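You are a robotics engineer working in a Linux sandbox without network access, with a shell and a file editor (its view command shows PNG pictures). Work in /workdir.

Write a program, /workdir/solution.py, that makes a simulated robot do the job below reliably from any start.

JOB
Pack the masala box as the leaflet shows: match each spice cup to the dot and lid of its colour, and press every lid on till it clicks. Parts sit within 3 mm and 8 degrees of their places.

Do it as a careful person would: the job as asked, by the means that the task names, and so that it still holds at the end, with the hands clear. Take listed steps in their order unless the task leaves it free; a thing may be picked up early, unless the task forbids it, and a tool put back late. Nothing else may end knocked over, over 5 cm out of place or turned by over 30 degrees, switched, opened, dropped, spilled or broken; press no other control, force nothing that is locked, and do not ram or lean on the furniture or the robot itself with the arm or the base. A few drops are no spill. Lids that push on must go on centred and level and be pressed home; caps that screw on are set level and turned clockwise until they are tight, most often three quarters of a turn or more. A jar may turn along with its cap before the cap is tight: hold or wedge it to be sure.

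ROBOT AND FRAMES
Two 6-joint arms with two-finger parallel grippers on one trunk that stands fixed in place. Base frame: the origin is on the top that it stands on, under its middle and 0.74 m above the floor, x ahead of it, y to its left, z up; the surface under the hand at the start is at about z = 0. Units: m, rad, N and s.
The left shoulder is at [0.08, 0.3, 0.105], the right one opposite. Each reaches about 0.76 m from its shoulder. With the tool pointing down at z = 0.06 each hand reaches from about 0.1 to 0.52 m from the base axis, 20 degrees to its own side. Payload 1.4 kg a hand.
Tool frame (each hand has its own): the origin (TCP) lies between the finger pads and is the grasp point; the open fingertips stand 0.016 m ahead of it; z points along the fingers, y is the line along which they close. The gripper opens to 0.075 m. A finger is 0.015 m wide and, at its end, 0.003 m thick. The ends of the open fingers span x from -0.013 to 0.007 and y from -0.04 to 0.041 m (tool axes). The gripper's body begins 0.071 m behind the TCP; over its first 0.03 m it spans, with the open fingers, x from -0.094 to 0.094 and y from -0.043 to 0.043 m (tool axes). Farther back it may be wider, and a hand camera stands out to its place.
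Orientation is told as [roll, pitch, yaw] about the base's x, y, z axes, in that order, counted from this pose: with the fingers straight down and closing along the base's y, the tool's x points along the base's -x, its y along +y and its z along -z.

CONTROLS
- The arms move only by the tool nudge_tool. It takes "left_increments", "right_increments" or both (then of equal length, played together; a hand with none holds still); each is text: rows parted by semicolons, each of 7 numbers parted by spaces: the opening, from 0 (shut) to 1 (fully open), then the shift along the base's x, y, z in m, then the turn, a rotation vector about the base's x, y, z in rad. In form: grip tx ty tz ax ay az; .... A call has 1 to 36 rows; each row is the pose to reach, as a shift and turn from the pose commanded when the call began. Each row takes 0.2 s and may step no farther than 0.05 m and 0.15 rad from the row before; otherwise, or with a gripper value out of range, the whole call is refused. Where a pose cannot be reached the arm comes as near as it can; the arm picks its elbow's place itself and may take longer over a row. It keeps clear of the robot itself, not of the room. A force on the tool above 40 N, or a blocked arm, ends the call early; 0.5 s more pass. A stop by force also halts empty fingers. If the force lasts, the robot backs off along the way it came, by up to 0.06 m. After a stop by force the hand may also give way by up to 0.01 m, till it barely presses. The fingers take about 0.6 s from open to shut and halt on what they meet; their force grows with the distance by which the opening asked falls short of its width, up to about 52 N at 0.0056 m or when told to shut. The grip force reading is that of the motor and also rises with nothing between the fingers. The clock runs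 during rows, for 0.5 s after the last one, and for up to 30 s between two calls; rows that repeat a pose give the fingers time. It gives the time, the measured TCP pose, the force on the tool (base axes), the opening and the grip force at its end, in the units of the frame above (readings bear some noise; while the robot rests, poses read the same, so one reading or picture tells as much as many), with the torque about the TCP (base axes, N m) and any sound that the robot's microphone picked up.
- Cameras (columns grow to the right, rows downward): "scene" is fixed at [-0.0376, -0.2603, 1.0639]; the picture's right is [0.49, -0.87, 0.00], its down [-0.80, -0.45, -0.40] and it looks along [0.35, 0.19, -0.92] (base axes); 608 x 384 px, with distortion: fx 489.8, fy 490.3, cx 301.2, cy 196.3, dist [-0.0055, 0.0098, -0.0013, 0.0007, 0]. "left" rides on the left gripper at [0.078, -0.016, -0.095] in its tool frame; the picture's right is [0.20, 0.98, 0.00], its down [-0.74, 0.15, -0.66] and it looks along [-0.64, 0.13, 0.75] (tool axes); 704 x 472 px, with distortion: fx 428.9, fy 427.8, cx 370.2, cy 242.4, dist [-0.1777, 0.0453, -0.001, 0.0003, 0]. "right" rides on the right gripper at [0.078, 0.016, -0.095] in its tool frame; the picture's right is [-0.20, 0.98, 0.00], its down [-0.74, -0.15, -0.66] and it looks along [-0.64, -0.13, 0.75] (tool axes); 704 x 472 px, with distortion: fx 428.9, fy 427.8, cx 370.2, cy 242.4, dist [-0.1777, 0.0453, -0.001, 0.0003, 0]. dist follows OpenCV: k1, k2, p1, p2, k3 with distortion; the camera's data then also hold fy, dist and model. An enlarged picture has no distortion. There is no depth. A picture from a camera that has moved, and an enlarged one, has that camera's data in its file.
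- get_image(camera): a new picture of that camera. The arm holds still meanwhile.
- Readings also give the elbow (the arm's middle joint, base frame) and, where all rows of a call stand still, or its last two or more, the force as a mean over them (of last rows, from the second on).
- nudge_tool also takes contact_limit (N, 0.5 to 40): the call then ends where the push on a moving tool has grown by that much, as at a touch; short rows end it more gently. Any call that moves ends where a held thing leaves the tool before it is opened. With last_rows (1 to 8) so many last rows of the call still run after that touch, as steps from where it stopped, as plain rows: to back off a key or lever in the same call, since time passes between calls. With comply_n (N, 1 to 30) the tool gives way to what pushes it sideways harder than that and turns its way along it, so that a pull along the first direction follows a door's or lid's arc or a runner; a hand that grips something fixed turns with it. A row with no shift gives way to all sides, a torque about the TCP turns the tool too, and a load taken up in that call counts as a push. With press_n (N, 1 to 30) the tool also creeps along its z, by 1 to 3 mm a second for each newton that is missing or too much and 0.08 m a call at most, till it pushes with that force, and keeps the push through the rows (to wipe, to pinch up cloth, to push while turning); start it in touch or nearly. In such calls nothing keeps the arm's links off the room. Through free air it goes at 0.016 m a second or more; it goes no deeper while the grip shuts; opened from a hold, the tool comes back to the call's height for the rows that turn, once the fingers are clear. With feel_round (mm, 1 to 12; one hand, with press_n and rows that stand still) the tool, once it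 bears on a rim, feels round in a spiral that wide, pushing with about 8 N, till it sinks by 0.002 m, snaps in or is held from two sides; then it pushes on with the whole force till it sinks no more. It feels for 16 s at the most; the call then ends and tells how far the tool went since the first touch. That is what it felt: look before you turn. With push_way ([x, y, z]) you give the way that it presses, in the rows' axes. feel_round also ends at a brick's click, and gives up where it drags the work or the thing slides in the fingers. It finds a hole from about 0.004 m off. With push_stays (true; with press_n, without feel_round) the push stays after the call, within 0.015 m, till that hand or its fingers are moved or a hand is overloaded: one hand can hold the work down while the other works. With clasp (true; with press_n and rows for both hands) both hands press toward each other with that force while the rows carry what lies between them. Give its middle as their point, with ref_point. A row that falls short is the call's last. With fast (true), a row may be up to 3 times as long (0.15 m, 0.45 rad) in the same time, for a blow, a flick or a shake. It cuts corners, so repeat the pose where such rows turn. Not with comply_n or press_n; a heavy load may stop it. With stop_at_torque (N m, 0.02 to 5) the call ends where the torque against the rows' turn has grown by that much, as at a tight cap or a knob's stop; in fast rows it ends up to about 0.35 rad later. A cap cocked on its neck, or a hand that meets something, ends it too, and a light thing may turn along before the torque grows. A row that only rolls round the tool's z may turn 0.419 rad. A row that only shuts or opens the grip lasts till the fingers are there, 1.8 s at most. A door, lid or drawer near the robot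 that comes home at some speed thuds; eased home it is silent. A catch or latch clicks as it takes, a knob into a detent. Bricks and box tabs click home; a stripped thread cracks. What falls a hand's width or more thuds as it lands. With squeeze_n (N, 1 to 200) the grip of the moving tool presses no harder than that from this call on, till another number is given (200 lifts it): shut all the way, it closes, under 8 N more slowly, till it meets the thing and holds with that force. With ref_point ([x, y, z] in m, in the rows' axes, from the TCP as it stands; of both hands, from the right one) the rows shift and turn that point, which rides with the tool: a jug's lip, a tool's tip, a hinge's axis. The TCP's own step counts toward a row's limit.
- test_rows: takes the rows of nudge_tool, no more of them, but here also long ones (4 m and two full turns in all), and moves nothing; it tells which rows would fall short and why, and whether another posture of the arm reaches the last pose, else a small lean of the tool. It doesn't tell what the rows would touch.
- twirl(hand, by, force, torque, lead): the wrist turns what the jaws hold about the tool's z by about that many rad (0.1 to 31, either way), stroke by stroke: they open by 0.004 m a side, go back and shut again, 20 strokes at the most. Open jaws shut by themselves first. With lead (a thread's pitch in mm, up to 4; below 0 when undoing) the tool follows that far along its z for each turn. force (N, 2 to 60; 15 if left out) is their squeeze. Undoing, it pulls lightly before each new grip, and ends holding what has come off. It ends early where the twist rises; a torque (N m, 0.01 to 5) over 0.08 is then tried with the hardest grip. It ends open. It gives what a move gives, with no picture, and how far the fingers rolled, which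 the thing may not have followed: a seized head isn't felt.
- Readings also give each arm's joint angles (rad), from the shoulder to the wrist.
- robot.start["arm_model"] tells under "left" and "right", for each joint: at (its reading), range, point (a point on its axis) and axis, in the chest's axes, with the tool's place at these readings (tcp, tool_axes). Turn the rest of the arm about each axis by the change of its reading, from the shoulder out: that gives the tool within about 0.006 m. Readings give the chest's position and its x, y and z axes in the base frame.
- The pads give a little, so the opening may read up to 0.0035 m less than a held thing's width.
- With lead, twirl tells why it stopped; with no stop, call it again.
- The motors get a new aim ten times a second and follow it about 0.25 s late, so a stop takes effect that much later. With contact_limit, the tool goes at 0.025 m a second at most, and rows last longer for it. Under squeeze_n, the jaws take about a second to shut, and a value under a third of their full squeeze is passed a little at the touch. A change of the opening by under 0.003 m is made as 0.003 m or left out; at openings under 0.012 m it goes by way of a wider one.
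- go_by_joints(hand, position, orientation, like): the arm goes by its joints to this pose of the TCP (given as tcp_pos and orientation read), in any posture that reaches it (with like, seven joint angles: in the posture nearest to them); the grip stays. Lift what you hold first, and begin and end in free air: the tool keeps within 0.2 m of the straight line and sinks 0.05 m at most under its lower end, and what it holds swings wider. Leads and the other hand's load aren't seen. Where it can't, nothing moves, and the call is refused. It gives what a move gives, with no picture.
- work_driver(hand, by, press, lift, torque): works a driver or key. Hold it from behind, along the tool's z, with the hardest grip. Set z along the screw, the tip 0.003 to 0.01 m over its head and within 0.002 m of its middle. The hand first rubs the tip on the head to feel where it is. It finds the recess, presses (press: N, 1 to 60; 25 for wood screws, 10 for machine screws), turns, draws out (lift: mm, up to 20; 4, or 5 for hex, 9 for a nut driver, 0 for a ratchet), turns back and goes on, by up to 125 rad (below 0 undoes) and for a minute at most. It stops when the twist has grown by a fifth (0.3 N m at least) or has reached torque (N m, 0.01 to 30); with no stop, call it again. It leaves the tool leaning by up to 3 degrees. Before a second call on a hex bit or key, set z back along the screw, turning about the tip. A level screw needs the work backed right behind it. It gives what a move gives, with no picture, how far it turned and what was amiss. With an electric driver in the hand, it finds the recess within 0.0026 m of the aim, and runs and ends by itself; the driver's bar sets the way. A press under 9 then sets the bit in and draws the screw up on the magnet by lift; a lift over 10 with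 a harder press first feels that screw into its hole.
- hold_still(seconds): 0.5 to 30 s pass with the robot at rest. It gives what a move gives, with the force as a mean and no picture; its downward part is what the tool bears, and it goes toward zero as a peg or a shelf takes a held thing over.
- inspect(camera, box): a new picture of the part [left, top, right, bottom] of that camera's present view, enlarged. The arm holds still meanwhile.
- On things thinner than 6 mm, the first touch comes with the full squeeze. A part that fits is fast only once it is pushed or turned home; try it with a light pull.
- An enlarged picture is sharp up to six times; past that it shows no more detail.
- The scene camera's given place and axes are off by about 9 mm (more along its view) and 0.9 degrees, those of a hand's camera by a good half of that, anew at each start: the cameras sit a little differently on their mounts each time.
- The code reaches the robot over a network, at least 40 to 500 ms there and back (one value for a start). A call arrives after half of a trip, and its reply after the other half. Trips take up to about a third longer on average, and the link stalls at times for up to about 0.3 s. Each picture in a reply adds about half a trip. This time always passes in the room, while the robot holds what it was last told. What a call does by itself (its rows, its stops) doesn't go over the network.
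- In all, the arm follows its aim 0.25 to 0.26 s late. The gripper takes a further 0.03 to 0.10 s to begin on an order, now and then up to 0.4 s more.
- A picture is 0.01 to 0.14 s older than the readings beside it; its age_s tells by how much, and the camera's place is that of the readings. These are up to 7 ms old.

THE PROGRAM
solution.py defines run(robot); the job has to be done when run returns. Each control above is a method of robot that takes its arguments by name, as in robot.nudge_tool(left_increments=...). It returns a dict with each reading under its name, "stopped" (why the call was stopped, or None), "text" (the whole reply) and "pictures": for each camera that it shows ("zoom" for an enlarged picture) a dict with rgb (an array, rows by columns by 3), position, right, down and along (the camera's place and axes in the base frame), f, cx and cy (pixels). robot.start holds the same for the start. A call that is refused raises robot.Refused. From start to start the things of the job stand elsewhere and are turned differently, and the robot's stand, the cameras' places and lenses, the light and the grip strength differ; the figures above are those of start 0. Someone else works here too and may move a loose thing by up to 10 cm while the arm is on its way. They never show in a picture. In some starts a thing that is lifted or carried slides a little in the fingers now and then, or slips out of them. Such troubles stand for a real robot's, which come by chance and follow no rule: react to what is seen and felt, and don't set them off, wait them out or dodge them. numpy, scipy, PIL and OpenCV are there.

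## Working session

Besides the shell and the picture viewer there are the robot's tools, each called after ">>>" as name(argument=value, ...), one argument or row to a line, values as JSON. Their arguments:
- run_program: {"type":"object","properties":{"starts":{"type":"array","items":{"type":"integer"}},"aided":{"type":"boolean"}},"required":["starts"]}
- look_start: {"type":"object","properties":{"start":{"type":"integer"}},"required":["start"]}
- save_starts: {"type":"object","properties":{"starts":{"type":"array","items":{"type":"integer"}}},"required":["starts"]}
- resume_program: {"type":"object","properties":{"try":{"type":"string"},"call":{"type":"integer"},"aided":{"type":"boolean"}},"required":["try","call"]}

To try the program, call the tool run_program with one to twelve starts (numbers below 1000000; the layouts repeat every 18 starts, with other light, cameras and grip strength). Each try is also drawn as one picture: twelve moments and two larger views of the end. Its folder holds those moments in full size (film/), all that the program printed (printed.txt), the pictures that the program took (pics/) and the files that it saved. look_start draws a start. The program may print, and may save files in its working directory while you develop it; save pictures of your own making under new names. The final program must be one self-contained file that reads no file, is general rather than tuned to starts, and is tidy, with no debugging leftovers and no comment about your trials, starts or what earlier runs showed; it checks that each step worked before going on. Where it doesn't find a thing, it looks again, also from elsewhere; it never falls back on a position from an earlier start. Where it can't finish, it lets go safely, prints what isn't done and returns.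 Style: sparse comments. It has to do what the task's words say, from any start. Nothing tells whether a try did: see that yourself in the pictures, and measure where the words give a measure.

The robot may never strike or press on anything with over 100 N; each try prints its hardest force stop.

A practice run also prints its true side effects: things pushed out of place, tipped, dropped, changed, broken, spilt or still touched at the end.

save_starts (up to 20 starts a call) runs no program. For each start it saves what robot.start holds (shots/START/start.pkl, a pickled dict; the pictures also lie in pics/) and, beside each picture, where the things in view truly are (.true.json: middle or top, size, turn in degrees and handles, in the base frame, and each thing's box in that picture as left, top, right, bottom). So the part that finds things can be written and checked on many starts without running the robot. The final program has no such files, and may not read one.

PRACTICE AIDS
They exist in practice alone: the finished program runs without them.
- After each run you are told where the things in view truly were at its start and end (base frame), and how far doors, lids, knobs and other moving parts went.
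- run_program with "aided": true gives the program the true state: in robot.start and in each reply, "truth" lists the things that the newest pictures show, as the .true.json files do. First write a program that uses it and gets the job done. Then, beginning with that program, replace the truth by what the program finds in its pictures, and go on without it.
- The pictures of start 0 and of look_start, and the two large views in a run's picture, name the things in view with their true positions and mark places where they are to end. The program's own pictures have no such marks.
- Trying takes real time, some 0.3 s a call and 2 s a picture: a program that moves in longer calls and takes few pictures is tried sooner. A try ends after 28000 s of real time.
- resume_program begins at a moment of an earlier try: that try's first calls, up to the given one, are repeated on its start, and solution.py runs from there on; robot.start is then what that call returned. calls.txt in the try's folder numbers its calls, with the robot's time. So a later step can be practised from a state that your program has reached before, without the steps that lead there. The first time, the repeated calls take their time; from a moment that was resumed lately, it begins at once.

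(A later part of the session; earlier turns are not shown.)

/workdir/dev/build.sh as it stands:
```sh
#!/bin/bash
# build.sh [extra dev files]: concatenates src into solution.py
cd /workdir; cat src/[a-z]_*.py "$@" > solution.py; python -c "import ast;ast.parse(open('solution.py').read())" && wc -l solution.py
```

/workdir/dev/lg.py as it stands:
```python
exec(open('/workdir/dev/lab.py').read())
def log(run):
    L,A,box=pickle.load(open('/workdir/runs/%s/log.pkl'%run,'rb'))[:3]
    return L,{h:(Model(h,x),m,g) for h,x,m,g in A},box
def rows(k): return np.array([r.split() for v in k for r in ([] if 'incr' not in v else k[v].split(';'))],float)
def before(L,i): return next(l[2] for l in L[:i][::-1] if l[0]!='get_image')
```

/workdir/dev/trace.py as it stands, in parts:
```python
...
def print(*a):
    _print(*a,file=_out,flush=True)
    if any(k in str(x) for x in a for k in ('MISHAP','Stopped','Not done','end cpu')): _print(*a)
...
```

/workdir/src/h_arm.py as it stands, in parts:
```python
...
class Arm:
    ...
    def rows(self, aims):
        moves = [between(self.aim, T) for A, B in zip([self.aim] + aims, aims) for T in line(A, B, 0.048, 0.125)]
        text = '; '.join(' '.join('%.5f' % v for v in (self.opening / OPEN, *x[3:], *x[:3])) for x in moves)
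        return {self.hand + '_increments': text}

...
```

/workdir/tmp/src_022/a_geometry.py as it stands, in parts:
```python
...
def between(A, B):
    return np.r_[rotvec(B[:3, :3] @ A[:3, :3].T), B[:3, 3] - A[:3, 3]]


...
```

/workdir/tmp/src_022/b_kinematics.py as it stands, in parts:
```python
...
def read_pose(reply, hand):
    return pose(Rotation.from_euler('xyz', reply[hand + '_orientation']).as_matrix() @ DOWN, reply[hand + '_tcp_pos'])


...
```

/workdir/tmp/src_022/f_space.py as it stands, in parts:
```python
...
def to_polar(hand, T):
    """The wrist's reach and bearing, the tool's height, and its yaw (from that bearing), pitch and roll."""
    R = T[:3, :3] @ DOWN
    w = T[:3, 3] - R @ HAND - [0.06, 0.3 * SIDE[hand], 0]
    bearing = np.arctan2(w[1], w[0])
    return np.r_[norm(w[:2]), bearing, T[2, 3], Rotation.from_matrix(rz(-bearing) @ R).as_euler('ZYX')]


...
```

```bash
cd /workdir && dev/build.sh >/dev/null; cat > tmp/e2.py <<'E'
exec(open('/workdir/dev/rp.py').read())
np.set_printoptions(precision=1,suppress=True,linewidth=200)
for run,a,b in (('030_start303',378,385),('030_start310',373,380)):
    L=log(run)[0]
    for i in range(a,b):
        l=L[i-1]
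        if l[0]!='nudge_tool': continue
        h='left' if 'left_increments' in l[1] else 'right'; r=l[2]; B=before(L,i-1)
        A=read_pose(B,h); Rr=rz(-np.arctan2(A[1,3]-0.3*SIDE[h],A[0,3]-0.06)); x=between(A,read_pose(r,h))
        print(i,h,{k:v for k,v in l[1].items() if 'incr' not in k},'cmd',Rr@rows(l[1])[-1,1:4]*1e3,'moved',Rr@x[3:]*1e3,np.degrees(Rr@x[:3]),'F',Rr@r[h+'_ft_force'],np.degrees(to_polar(h,A)[3:]),np.array(r[h+'_joint angles']).round(2).tolist())
E
python tmp/e2.py
```

```text
378 left {} cmd [0.4 0.2 0.7] moved [1.  0.7 1.5] [ 0.1 -0.3  0.1] F [-1.4 -0.6 -1.3] [ -0.8 -32.2  -3.2] [0.92, 0.69, 0.0, 1.12, 0.76, 1.51, -0.01]
379 left {'press_n': 5, 'push_way': [0, 0, -1]} cmd [0. 0. 0.] moved [ 1.5 -0.2 -9.4] [-0.  -0.9 -0. ] F [2.2 1.  6.5] [ -0.8 -32.5  -3. ] [0.92, 0.68, 0.0, 1.18, 0.7, 1.51, -0.01]
380 left {'press_n': 28, 'push_way': [0, 0, -1]} cmd [0. 0. 0.] moved [  3.8   0.2 -11.9] [ 0.1 -2.2  0.1] F [-12.2  -0.2  25.8] [ -0.8 -33.4  -3. ] [0.92, 0.67, 0.0, 1.26, 0.59, 1.51, -0.01]
381 left {} cmd [ 0.  0. 12.] moved [ 7.4 -0.3  7. ] [ 0.  -1.1  0. ] F [-9.8 -0.8 13.6] [ -0.8 -35.6  -2.9] [0.92, 0.68, 0.0, 1.23, 0.59, 1.51, -0.01]
382 left {} cmd [0. 0. 0.] moved [-0.1 -3.3  0. ] [-0.8 -0.1 -0.4] F [-4.3 -1.6 15.3] [ -0.8 -36.8  -2.9] [0.92, 0.68, 0.0, 1.23, 0.59, 1.5, -0.01]
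383 left {} cmd [-0.3 -1.4 22. ] moved [-10.8  -0.3   5. ] [-0.   3.4  0. ] F [-4.3 -0.7 -1.1] [ -0.5 -36.9  -3.9] [0.92, 0.68, 0.0, 1.18, 0.7, 1.5, -0.01]
384 left {} cmd [-20.    1.2  28.7] moved [-19.3   4.1  29.9] [0.1 0.2 0.3] F [4.7 0.3 0.8] [ -0.5 -33.5  -3.9] [0.91, 0.6, 0.0, 1.2, 0.76, 1.5, -0.01]
373 right {} cmd [ 0.4 -0.  -0.3] moved [ 0.6 -0.1 -0.2] [-0.  -0.2 -0. ] F [0.6 0.2 0.9] [ -2.2 -34.4   2.2] [0.55, 0.02, 0.0, 2.03, 0.49, 1.55, 0.03]
374 right {'press_n': 5, 'push_way': [0, 0, -1]} cmd [0. 0. 0.] moved [ 1.2  0.3 -9.4] [ 0.  -0.4  0. ] F [-5.6 -0.1  2.4] [ -2.2 -34.6   2.2] [0.55, 0.02, 0.0, 2.06, 0.44, 1.56, 0.03]
375 right {'press_n': 28, 'push_way': [0, 0, -1]} cmd [0. 0. 0.] moved [ 5.1 -0.  -7.2] [-0.1 -1.7 -0. ] F [-9.6 -0.4 21.9] [ -2.2 -35.    2.2] [0.55, 0.03, 0.0, 2.1, 0.37, 1.56, 0.03]
376 right {} cmd [ 0.  0. 12.] moved [ 1.5 -0.   6.2] [ 0.   0.1 -0. ] F [-4.3  0.8  3.7] [ -2.3 -36.7   2.2] [0.55, 0.03, 0.0, 2.08, 0.4, 1.56, 0.03]
377 right {} cmd [0. 0. 0.] moved [ 0.2 -0.1  1. ] [ 0.1 -0.1  0.1] F [-0.5  0.2  1. ] [ -2.3 -36.6   2.2] [0.55, 0.03, 0.0, 2.07, 0.4, 1.56, 0.03]
378 right {} cmd [-0.1 -0.3 22.6] moved [-6.3 -1.  14.7] [-0.1  1.8 -0.2] F [ 0.1  1.  -1.8] [ -2.2 -36.7   2.3] [0.55, 0.01, 0.0, 2.01, 0.5, 1.56, 0.03]
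379 right {} cmd [-19.2  -0.   29.5] moved [-19.2  -0.   30.7] [-0.2  0.  -0. ] F [ 2.1 -0.2  0.9] [ -2.1 -34.9   2.1] [0.55, -0.08, 0.0, 1.98, 0.63, 1.56, 0.03]
```

```bash
cd /workdir; wc -l src/*.py solution.py; cat dev/build.sh
```

```text
    85 src/a_geometry.py
    94 src/b_kinematics.py
   107 src/c_parts.py
   139 src/d_view.py
   262 src/e_find.py
   120 src/f_space.py
   169 src/g_world.py
   194 src/h_arm.py
    94 src/i_plan.py
   200 src/j_scout.py
   302 src/k_job.py
  1766 solution.py
  3532 total
#!/bin/bash
# build.sh [extra dev files]: concatenates src into solution.py
cd /workdir; cat src/[a-z]_*.py "$@" > solution.py; python -c "import ast;ast.parse(open('solution.py').read())" && wc -l solution.py
```

```bash
cd /workdir; cat src/k_job.py
```

```text
# ---------------------------------------------------------------- the job

STEPS = [PARTS[:1], PARTS[1:7], PARTS[7:14], PARTS[14:15], PARTS[15:]]
MOST_LEAN = {'cup': 0.08, 'jar': 0.08, 'lid': 0.08, 'cover': 0.04, 'spoon': 0.13}


def levelled(T, height):
    """A pose without a lean too slight to be told, kept in place at this height."""
    lean = rot(unit(np.cross(UP, T[:3, 2])) * tilt(T))
    R = T[:3, :3] if tilt(T) > 0.06 else lean.T @ T[:3, :3]
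    return pose(R, apply(T, height * UP) - height * R[:, 2])


def sits(found, name, box):
    """Whether a fit shows a part in its place. Cups and the spoon have some play there."""
    off = inv(box @ shift(*place_of(name))) @ found.T
    gap = apply(off, 0.025 * UP) - 0.025 * UP
    return found.quality > 0.3 and norm(gap[:2]) < 0.004 and abs(gap[2]) < 0.003 and tilt(off) < MOST_LEAN[name[0]]


def title(name):
    return 'the ' + ('%s %s' % name[::-1] if name[1] else 'glass lid' if name[0] == 'cover' else name[0])


class Job(Scout):
    def __init__(self, robot):
        super().__init__(robot)
        self.tried, self.shunned = [], []
        self.origin, self.delivered = None, False

    def sight(self, name):
        """Brings a hand before a part and looks at it; returns the plan and the pose in which to grasp."""
        world, kind, grip = self.world, name[0], GRIPS[name[0]]
        for _ in range(4):
            plan = make_plan(world, self.arms, name, self.shunned)
            if plan.cost == np.inf:
                world.forget(name)
                raise Mishap('no hand reaches it')
            arm, hold = plan.arm, grasp(kind, plan.yaw, plan.lean)
            planned = world.loose[name] @ hold
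            self.tried = [(arm.hand, planned)]
            self.clear(arm)
            arm.opening = OPEN
            arm.travel(planned @ LOOK, world.obstacles())
            found = world.observe(arm.snap(), 0.25, name)
            if found is None:
                raise Mishap('it is not where it was')
            world.expect(name, levelled(found.T, grip.height))
            T = world.loose[name] @ hold
            gap, room = between(planned, T), clearance(hull(arm.hand, grip.approach), T, world.obstacles(name))
            if norm(gap[3:]) < 0.012 and norm(gap[:3]) < 0.2 and room > 0.001 and arm.model.ease(T) > 0.01:
                return plan, T
        raise Mishap('its place stays uncertain')

    def take(self, name):
        plan, T = self.sight(name)
        arm, kind, grip = plan.arm, name[0], GRIPS[name[0]]
        before, after = T @ shift(0, 0, -0.02), lifted(T, first_lift(kind))
        if not arm.reaches([before, T, after]):
            raise Mishap('the robot is in its own way')
        arm.opening = grip.approach
        arm.glide(before)
        arm.glide(T, 0.007)
        if arm.settle(T, within=0.001) > 0.003:
            raise Mishap('the hand does not get there')
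        arm.grip(0.0, squeeze_n=grip.squeeze)
        if abs(arm.width - grip.width) > 0.005:
            raise Mishap('the grasp missed')
        arm.load = Load(name, inv(grasp(kind, 0, plan.lean)))
        self.origin, self.search = self.world.loose[name], None
        self.world.handled.add(name)
        self.world.forget(name)
        arm.glide(after, 0.008)
        self.see_load(arm, arm.snap())
        return plan

    def see_load(self, arm, view, others=NOTHING):
        name = arm.load.name
        found = match_held(view, shape_of(*name), arm.T, arm.T @ arm.load.T, GRIPS[name[0]].slide, others)
        if found.quality > 0.3:
            arm.load = arm.load._replace(T=inv(arm.T) @ found.T)
        return found

    def line_up(self, arm, spot=None):
        """Hovers the load over its place, or over a spot, and returns the tool's pose that sets it there."""
        world, name = self.world, arm.load.name
        hover = GRIPS[name[0]].hover if spot is None else first_lift(name[0])
        goal, yaw, close = world.goal(name) if spot is None else spot, 0.0, False

        def aim():
            excess = arm.lean[0] - np.clip(arm.lean[0], *STANDING)
            return goal @ pose(rz(yaw) @ ry(excess), 0) @ inv(arm.load.T)

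        for _ in range(6):
            if close:
                arm.glide(lifted(aim(), hover), 0.01)
            else:
                (cost,), (yaw,) = (rate_place(world, arm, name, arm.lean[None]) if spot is None else
                                   rate_spot(world, arm, name, arm.lean[None], spot))
                if cost == np.inf:
                    raise Mishap('it cannot be set there as it is held')
                arm.travel(lifted(aim(), hover), world.obstacles(), land=False)
            before, view = aim(), arm.snap()
            self.see_load(arm, view)
            if spot is None:
                box = self.see_box(view, arm.held())
                if box is None:
                    raise Mishap('the box is not where it was')
                goal = world.goal(name, box)
            elif not (close or name[0] == 'spoon' or world.still_free(view, spot, name, arm.held())):
                raise Mishap('the spot is taken')
            jump = between(before, aim())
            if close and norm(jump[3:]) < 0.003 and norm(jump[:3]) < 0.05:
                return aim()
            close = norm(jump[3:]) < 0.02 and norm(jump[:3]) < 0.1
        raise Mishap('it does not stay lined up')

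    def let_go(self, arm):
        grip, arm.load = GRIPS[arm.load.name[0]], None
        arm.grip(grip.release)
        arm.glide(lifted(arm.T, 0.022), 0.008)

    def set_down(self, arm, spot):
        name = arm.load.name
        arm.lower(lifted(self.line_up(arm, spot), -0.0005), 12)
        self.world.expect(name, spot)
        self.let_go(arm)

    def put_in(self, arm, T):
        """Takes the load the last of its way to the tool's pose T; returns whether it got there."""
        name, clicks = arm.load.name, self.link.clicks
        if name[0] in ('lid', 'cover'):
            if arm.touch(T) > 0.0035 and self.link.clicks == clicks:
                return False
            for force in (28, 30):
                arm.press(force)
                if self.link.clicks > clicks:
                    return True
            return False
        if arm.lower(lifted(T, -0.0005), 12) > 0.004:
            return False
        if name[0] != 'spoon':
            return True
        view = arm.snap()
        box = self.see_box(view, arm.held())
        return box is not None and sits(self.see_load(arm, view, solids(shape_of('box'), box)), name, box)

    def seat(self, arm):
        """Puts the load in its place, lets go and returns a picture of it."""
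        name, grip = arm.load.name, GRIPS[arm.load.name[0]]
        for _ in range(3):
            T = self.line_up(arm)
            entry = lifted(T, grip.entry)
            arm.glide(entry, 0.008)
            if arm.settle(entry, arm.load.T[:3, 3], tries=4) < 0.002 and self.put_in(arm, T):
                break
            arm.glide(lifted(T, grip.hover), 0.008)
        else:
            raise Mishap('it does not go in')
        self.delivered = True
        self.world.expect(name, self.world.goal(name))
        self.let_go(arm)
        arm.opening = OPEN
        arm.glide(arm.T @ shift(0, 0, -0.035))
        return arm.snap()

    def confirm(self, name, view):
        """Whether a part shows in its place, in this picture or else from another side."""
        world, p = self.world, self.world.goal(name)[:3, 3] + 0.02 * UP
        slide = (0.005, 0.005, 0.0003 if name[0] == 'spoon' else 0.005)
        for turn in (None, 0.0, 0.9, -0.9):
            view = view if turn is None else self.look(*self.viewpoint(p, 0.22, 0.55, turn))
            box = self.see_box(view) if view else None
            if box is not None:
                found = fit(view, shape_of(*name), box @ shift(*place_of(name)), (0.1, 0.1, 0.02), slide,
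                            (6, 4, 3, 2, 1.5, 1.2), world.solids(name))
                if sits(found, name, box):
                    return True
        return False

    def put_aside(self, arm):
        """Sets the load down on a free spot or, failing that, where it was taken from."""
        name = arm.load.name
        self.see_load(arm, arm.snap())
        spots = [] if name[0] == 'spoon' else list(likely_spots(self.world, name, [arm], arm.T[:3, 3], 10))
        for spot in sorted(spots, key=lambda s: rate_spot(self.world, arm, name, arm.lean[None], s)[0][0])[:3]:
            try:
                return self.set_down(arm, spot)
            except Mishap:
                if not (arm.load and arm.holds()):
                    raise
        return self.set_down(arm, self.origin)

    def recover(self):
        """Frees the hands: what is still held is set down, and an empty hand backs off."""
        for arm in self.out - {None}:
            if arm.load and not arm.holds():
                self.world.last_seen[arm.load.name] = np.r_[arm.T[:2, 3], BOARD]
                arm.load = None
            if arm.load is None and arm.opening == 0:
                arm.grip(min(OPEN, arm.width + 0.008))
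            ups = [lifted(arm.T, h) for h in (0.04, 0.03, 0.02, 0.01)]
            if arm.T[2, 3] < 0.11:
                arm.glide(next((T for T in ups if arm.model.ease(T) > 0.02), arm.T @ LOOK), 0.008)
            if arm.load:
                self.put_aside(arm)

    def next_part(self, name):
        """What has to move for a part to be packed: a lid's cup goes first, and the two stay together once closed."""
        cup = ('cup', name[1])
        if name[1] in self.world.closed:
            return 'jar', name[1]
        return cup if name[1] and cup not in self.world.packed else name

    def check_cup(self, lid, view):
        """A lid that had to be put aside may have upset its cup."""
        world, cup = self.world, ('cup', lid[1])
        if lid in world.handled and lid in world.loose and cup in world.packed and not self.confirm(cup, view):
            world.unpack(cup)

    def pack(self, name):
        """Brings one part to its place, over a free spot if need be; returns what stands in the way, if anything."""
        world, trouble, clicks = self.world, None, self.link.clicks
        self.shunned, self.search, self.delivered = [], None, False
        for _ in range(10):
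            try:
                view = None
                if trouble:
                    self.recover()
                    view = self.find_box_again()
                    if name[0] == 'lid' and not self.delivered:
                        self.check_cup(name, view)
                part, trouble = self.next_part(name), None
                if not self.delivered:
                    if not self.find(part):
                        return 'it is nowhere to be seen'
                    plan = self.take(part)
                    if plan.spot is not None:
                        self.set_down(plan.arm, plan.spot)
                        continue
                    view = self.seat(plan.arm)
                sitting, clicked = self.confirm(part, view), self.link.clicks > clicks
                self.delivered = clicked and part[0] == 'cover'
                if not sitting:
                    if clicked and part[0] == 'lid':
                        world.unpack(('jar', part[1]))
                    raise Mishap('it does not sit right')
                world.pack(part)
                if name in world.packed:
                    return None
            except Mishap as mishap:
                self.shunned += self.tried
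                self.tried, trouble = [], str(mishap)
        return trouble or 'no hand brings it to its place'

    def persist(self, step):
        """Tries a step a few times; returns what stands in the way, if anything."""
        trouble = None
        for _ in range(3):
            try:
                self.recover()
                return step()
            except Mishap as mishap:
                trouble = str(mishap)
        return trouble

    def pack_all(self):
        for step in STEPS:
            troubles = {}
            for name in step + step:
                if name not in self.world.packed:
                    troubles[name] = self.persist(lambda: self.pack(name))
            troubles = ['%s: %s' % (title(name), trouble) for name, trouble in troubles.items() if trouble]
            if troubles:
                return '; '.join(troubles)
        return None

    def withdraw(self):
        """Clears the hands. A load for which there is no free spot is lowered where it is until it rests."""
        trouble = self.persist(self.clear)
        for arm in self.arms:
            if arm.load:
                try:
                    arm.lower(lifted(arm.T, 0.01 - arm.T[2, 3]), 8)
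                    self.let_go(arm)
                except Mishap:
                    pass
                trouble = self.persist(self.clear)
        return trouble

    def run(self):
        trouble = self.persist(self.survey) or self.pack_all()
        if trouble:
            left = [title(name) for name in PARTS if not self.world or name not in self.world.packed]
            print('Not done: %s. Stopped because of %s.' % (', '.join(left), trouble))
        trouble = self.withdraw()
        if trouble:
            print('Not done: the hands are not clear, as %s.' % trouble)


def run(robot):
    Job(robot).run()
```

```bash
cd /workdir; cat src/h_arm.py src/i_plan.py
```

```text
# ---------------------------------------------------------------- moving an arm

class Mishap(Exception):
    """A step went wrong in a way that a fresh look may mend."""


Load = namedtuple('Load', 'name T')
Photo = namedtuple('Photo', 'picture joints width')
ROWS = 18


class Link:
    """The robot, with its latest readings."""

    def __init__(self, robot):
        self.robot, self.reply, self.clicks = robot, robot.start, 0

    def act(self, control, **arguments):
        try:
            self.reply = getattr(self.robot, control)(**arguments)
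        except self.robot.Refused as refusal:
            raise Mishap('a move was refused (%s)' % refusal) from refusal
        self.clicks += any(row.startswith('heard') and ('snap' in row or 'click' in row)
                           for row in self.reply['text'].splitlines())
        return self.reply

    def picture(self, camera):
        return self.robot.get_image(camera=camera)['pictures'][camera]


class Arm:
    def __init__(self, link, hand):
        self.link, self.hand = link, hand
        self.model, self.mount, self.grey = Model(hand), MOUNT[hand], GREY
        self.opening, self.load = OPEN, None
        # The reading that the present command stands for; the rows of a call count from it.
        self.aim = self.reading

    @property
    def reading(self):
        return read_pose(self.link.reply, self.hand)

    @property
    def joints(self):
        return ik(self.hand, self.reading)

    @property
    def T(self):
        return self.model.tool(self.joints)

    @property
    def width(self):
        return self.link.reply[self.hand + '_width']

    @property
    def lean(self):
        axis = self.load.T[:3, 2]
        return np.array([np.arctan2(-axis[0], -axis[2]), np.arcsin(axis[1])])

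    def held(self):
        return solids(shape_of(*self.load.name), self.T @ self.load.T) if self.load else NOTHING

    def balls(self):
        if self.load is None:
            return hull(self.hand, self.opening)
        return np.vstack([hull(self.hand, self.width), skin(self.load.name[0], self.load.T)])

    def aims(self, poses):
        """The readings at which the tool is truly in these poses."""
        aims = [fk(self.hand, self.model.joints(T)) for T in poses]
        if not np.isfinite(aims).all():
            raise Mishap('a pose is out of reach')
        return aims

    def rows(self, aims):
        moves = [between(self.aim, T) for A, B in zip([self.aim] + aims, aims) for T in line(A, B, 0.048, 0.125)]
        text = '; '.join(' '.join('%.5f' % v for v in (self.opening / OPEN, *x[3:], *x[:3])) for x in moves)
        return {self.hand + '_increments': text}

    def reaches(self, poses):
        return 'fall short' not in self.link.robot.test_rows(**self.rows(self.aims(poses)))['text']

    def send(self, aims, **options):
        """Plays rows and returns why they stopped, if they did. Half of a small miss is put down to chance."""
        stopped = self.link.act('nudge_tool', **self.rows(aims), **options)['stopped']
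        miss = between(aims[-1], self.reading)
        self.aim = moved(aims[-1], miss if stopped or norm(miss[3:]) > 0.004 else miss / 2)
        if self.load and not self.holds():
            raise Mishap('it slipped out of the fingers')
        return stopped

    def follow(self, poses):
        for first in range(0, len(poses), ROWS):
            stopped = self.send(self.aims(poses[first:first + ROWS]))
            if stopped:
                raise Mishap('the hand was %s' % stopped)

    def touch(self, T):
        """Bears down lightly, and returns the height that is left above a pose."""
        self.send([self.aim] * 8, press_n=5, push_way=[0, 0, -1])
        return self.T[2, 3] - T[2, 3]

    def press(self, force):
        """Pushes straight down, then takes most of the push off again."""
        if not self.send([self.aim] * 12, press_n=force, push_way=[0, 0, -1]):
            self.send([lifted(self.aim, 0.006), lifted(self.aim, 0.012)])

    def lower(self, T, force):
        """Goes down to a pose until something is felt, and returns the height that is left."""
        aims = self.aims(line(self.T, T, 0.003))
        while aims and not self.send(aims[:ROWS], contact_limit=force):
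            aims = aims[ROWS:]
        return self.T[2, 3] - T[2, 3]

    def holds(self):
        reply, grip = self.link.reply, GRIPS[self.load.name[0]]
        return self.width > 0.4 * grip.width and reply[self.hand + '_grasp_force'] > 3 and 'left the tool' not in reply['text']

    def glide(self, T, step=0.015):
        self.follow(line(self.T, T, step))

    def settle(self, T, point=np.zeros(3), within=0.0007, tries=3):
        """Corrects what friction and sag have left at a point (tool axes), and returns the distance that remains."""
        for tried in range(tries + 1):
            gap = norm(apply(self.T, point) - apply(T, point))
            if tried == tries or gap < within and norm(between(self.T, T)[:3]) < 0.015:
                return gap
            self.follow([T])

    def way_to(self, T, S, margin=0.022, land=True):
        """The poses of a free way to T, or to a pose above it; None if there is none."""
        corners, short = route(self.model, self.balls(), self.T, T, S, margin)
        if short > 0.7 * margin:
            return None
        poses = []
        for a, b in zip(corners, corners[1:] if land else corners[1:-1]):
            if norm(b - a) > 1e-6:
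                poses += poses[-1:] + sweep(self.hand, a, b, 0.03 if self.load else 0.04)
        return poses

    def travel(self, T, S, land=True):
        poses = self.way_to(T, S, land=land)
        if poses is None:
            raise Mishap('there is no free way')
        self.follow(poses)

    def grip(self, opening, **options):
        self.opening = opening
        self.send([self.aim] * 2, **options)

    def snap(self):
        return self.develop(Photo(self.link.picture(self.hand), self.joints, self.width))

    def develop(self, photo):
        view = View(photo.picture)
        view.photo, view.T = photo, self.model.tool(photo.joints) @ self.mount
        view.mask_fingers(self.mount, photo.width)
        classify(view, self.grey)
        return view

    def viewpoint(self, target, S, distance, slant, turn):
        """The cost and pose of a free view of the target from about this distance and slant, turned by about turn."""
        ray = self.mount[:3, :3] @ unit([0, -0.17, 1])
        ways = grid(np.arange(-1.75, 1.8, 0.25), np.arange(-0.4, 0.65, 0.1), [0.7, 0.85, 1, 1.15, 1.4, 1.7])
        R = np.array([tool_axes(heading(self.hand, target) + yaw, pitch) for yaw, pitch, _ in ways])
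        T = np.tile(np.eye(4), (len(ways), 1, 1))
        T[:, :3, :3], T[:, :3, 3] = R, target - (R @ ray) * distance * ways[:, 2:] - R @ self.mount[:3, 3]
        cost = abs(np.arccos(-(R @ ray)[:, 2]) - slant) + 1.5 * abs(ways[:, 2] - 1) + 0.5 * abs(ways[:, 0] - turn)
        order = [k for k, ease in zip(np.argsort(cost), self.model.ease(T[np.argsort(cost)])) if ease > 0.1]
        balls = hull(self.hand, OPEN)
        return next(((cost[k], T[k]) for k in order if clearance(balls, T[k], S) > 0.025), (np.inf, None))

    def outlooks(self, cells, S):
        """Free poses high over the table, and how well each shows each point of a grid."""
        ways = grid(np.arange(0.14, 0.45, 0.06), np.arange(-1.2, 1.3, 0.2), [0.15, 0.19], np.arange(-1.5, 1.6, 0.5),
                    [-0.3, 0, 0.3], [0])
        poses = np.array([from_polar(self.hand, c) for c in ways])
        poses = poses[self.model.ease(poses) > 0.1]
        poses = poses[clearance(hull(self.hand, OPEN), poses, S) > 0.025]
        view, screens = View(self.link.robot.start['pictures'][self.hand]), S[(S[:, 6] > 0.05) & (S[:, 6] < 1)]
        view.mask_fingers(self.mount, OPEN)
        pts, shown = cells.reshape(-1, 3), []
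        for T in poses:
            view.T = T @ self.mount
            sharp = view.sees(pts) * ramp(norm(pts - view.eye), 0.5, 0.33)
            sharp[sharp > 0] *= ~hidden(pts[sharp > 0], view.eye, screens, 0)
            shown.append(cv2.erode(sharp.reshape(cells.shape[:2]), np.ones((3, 3))).ravel())
        return poses, np.array(shown)

    def rest_pose(self):
        side = SIDE[self.hand]
        return pose(tool_axes(0.7 * side, 0.15), [0.26, 0.47 * side, 0.17])


# ---------------------------------------------------------------- choosing grasps

# height: of the pads on the part; approach, release: openings; hover, entry: heights over the part's place;
# slide: how freely a picture may move the part between the pads.
Grip = namedtuple('Grip', 'height width approach release squeeze hover entry slide')
GRIPS = {'cup': Grip(0.024, 0.052, 0.07, 0.057, 25, 0.046, 0.009, 0.006),
         'lid': Grip(0.0195, 0.014, 0.036, 0.028, 40, 0.014, 0.009, 0.006),
         'jar': Grip(0.0485, 0.014, 0.036, 0.028, 200, 0.046, 0.009, 0.006),
         'cover': Grip(0.046, 0.027, 0.05, 0.045, 200, 0.02, 0.012, 0.006),
         'spoon': Grip(0.078, 0.025, 0.045, 0.042, 20, 0.033, 0.028, 0.00005)}
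LEANS = np.radians(grid([-45, -32, -20, -8, 5, 13, 20, 26, 32, 42, 52], [0]))
SPOON_LEANS = np.radians(grid([-8, 2, 12, 22], [-24, -12, 0, 12, 24]))
STANDING = np.radians([-30, 38])
LOOK = shift(0, 0, -0.055)
Plan = namedtuple('Plan', 'cost arm lean yaw spot', defaults=(None,) * 4)


def grasp(kind, yaw, lean):
    """The tool's pose in a part's axes; lean is its pitch and roll."""
    R = rz(yaw) @ rx(lean[1]) @ tool_axes(0, lean[0])
    return pose(R, GRIPS[kind].height * UP - R @ PAD)


def first_lift(kind):
    return 0.032 if kind == 'spoon' else 0.018


def rate(arm, kind, P, S, leans, hover=None, shunned=()):
    """For each lean, the cost and the yaw of the best way to take a part at P, or to lower it there from hover."""
    grip, facing = GRIPS[kind], heading(arm.hand, P[:3, 3]) - np.arctan2(P[1, 0], P[0, 0])
    yaws = np.zeros(1) if kind == 'spoon' else facing + np.radians(np.arange(-110, 111, 10))
    T = np.array([[P @ grasp(kind, yaw, lean) for yaw in yaws] for lean in leans])
    if hover is None:
        ease = arm.model.ease(np.array([T, lifted(T, first_lift(kind)), T @ LOOK])).min(0)
        checks = [(grip.approach, T), (grip.approach, T @ shift(0, 0, -0.02)), (OPEN, T @ LOOK)]
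    else:
        ease = arm.model.ease(np.array([T, lifted(T, max(hover, 0.022))])).min(0)
        checks = [(grip.release, T), (grip.release, lifted(T, 0.015))]
    room, ok = np.full(ease.shape, -1.0), ease > 0.02
    if ok.any():
        room[ok] = np.min([clearance(hull(arm.hand, width), poses[ok], S) for width, poses in checks], 0)
    cost = (3 * ramp(ease, 0.2, 0.02) ** 2 + 4 * ramp(room, 0.01, 0.001) ** 2 + 0.3 * abs(yaws - facing)
            + 2 * norm(leans - [0.25, 0])[:, None])
    for hand, bad in shunned:
        alike = (norm(T[..., :3, 3] - bad[:3, 3]) < 0.02) & ((T[..., :3, :3] * bad[:3, :3]).sum((-1, -2)) > 2.85)
        cost += 3 * alike * (hand == arm.hand)
    cost[room <= 0.001] = np.inf
    return cost.min(1), yaws[cost.argmin(1)]


def rate_place(world, arm, name, leans):
    cost, yaw = rate(arm, name[0], world.goal(name), world.obstacles(name), leans, GRIPS[name[0]].hover)
    return np.where((leans[:, 0] > -0.25) & (leans[:, 0] < STANDING[1]), cost, np.inf), yaw


def rate_spot(world, arm, name, leans, spot):
    """A steeply held part is set down leaning a little, and rights itself."""
    return rate(arm, name[0], spot, world.obstacles(name), np.clip(leans, *STANDING), 0.02)


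def likely_spots(world, name, arms, near, count=6):
    """A few free spots, well apart, that these arms reach easily."""
    free = world.free_spots(name)
    rank = ramp(free[:, 3], 0.05, 0.012) + norm(free[:, :2] - near[:2]) + norm(free[:, :2] - world.box[:2, 3])
    for arm in arms:
        rank += 10 * np.maximum(abs(norm(free[:, :2] - [0.06, 0.3 * SIDE[arm.hand]]) - 0.32) - 0.08, 0)
    for _ in range(min(count, len(free))):
        spot = shift(*free[rank.argmin(), :3])
        rank[norm(free[:, :2] - spot[:2, 3]) < 0.04] += 100
        yield spot


def make_plan(world, arms, name, shunned):
    """The best grasp that takes a part to its place or, failing that, to a spot from which one does."""
    kind, P, S = name[0], world.loose[name], world.obstacles(name)
    leans = SPOON_LEANS if kind == 'spoon' else LEANS
    picks = {arm: rate(arm, kind, P, S, leans, None, shunned) for arm in arms}
    places = {arm: rate_place(world, arm, name, leans)[0] for arm in arms}

    def best(arm, after, spot=None):
        cost = picks[arm][0] + after
        return Plan(cost.min(), arm, leans[cost.argmin()], picks[arm][1][cost.argmin()], spot)

    plans = [best(arm, places[arm]) for arm in arms]
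    giver, taker = min(arms, key=lambda arm: picks[arm][0].min()), min(arms, key=lambda arm: places[arm].min())
    least = picks[giver][0].min() + places[taker].min() + 3
    if kind != 'spoon' and min(plan.cost for plan in plans) > least:
        for near in {giver, taker}:
            for spot in likely_spots(world, name, {giver, near}, P[:3, 3], 4):
                onward = (rate(taker, kind, spot, S, leans)[0] + places[taker]).min()
                plans.append(best(giver, rate_spot(world, giver, name, leans, spot)[0] + min(onward, 12) + 2, spot))
    return min(plans, key=lambda plan: plan.cost)
```

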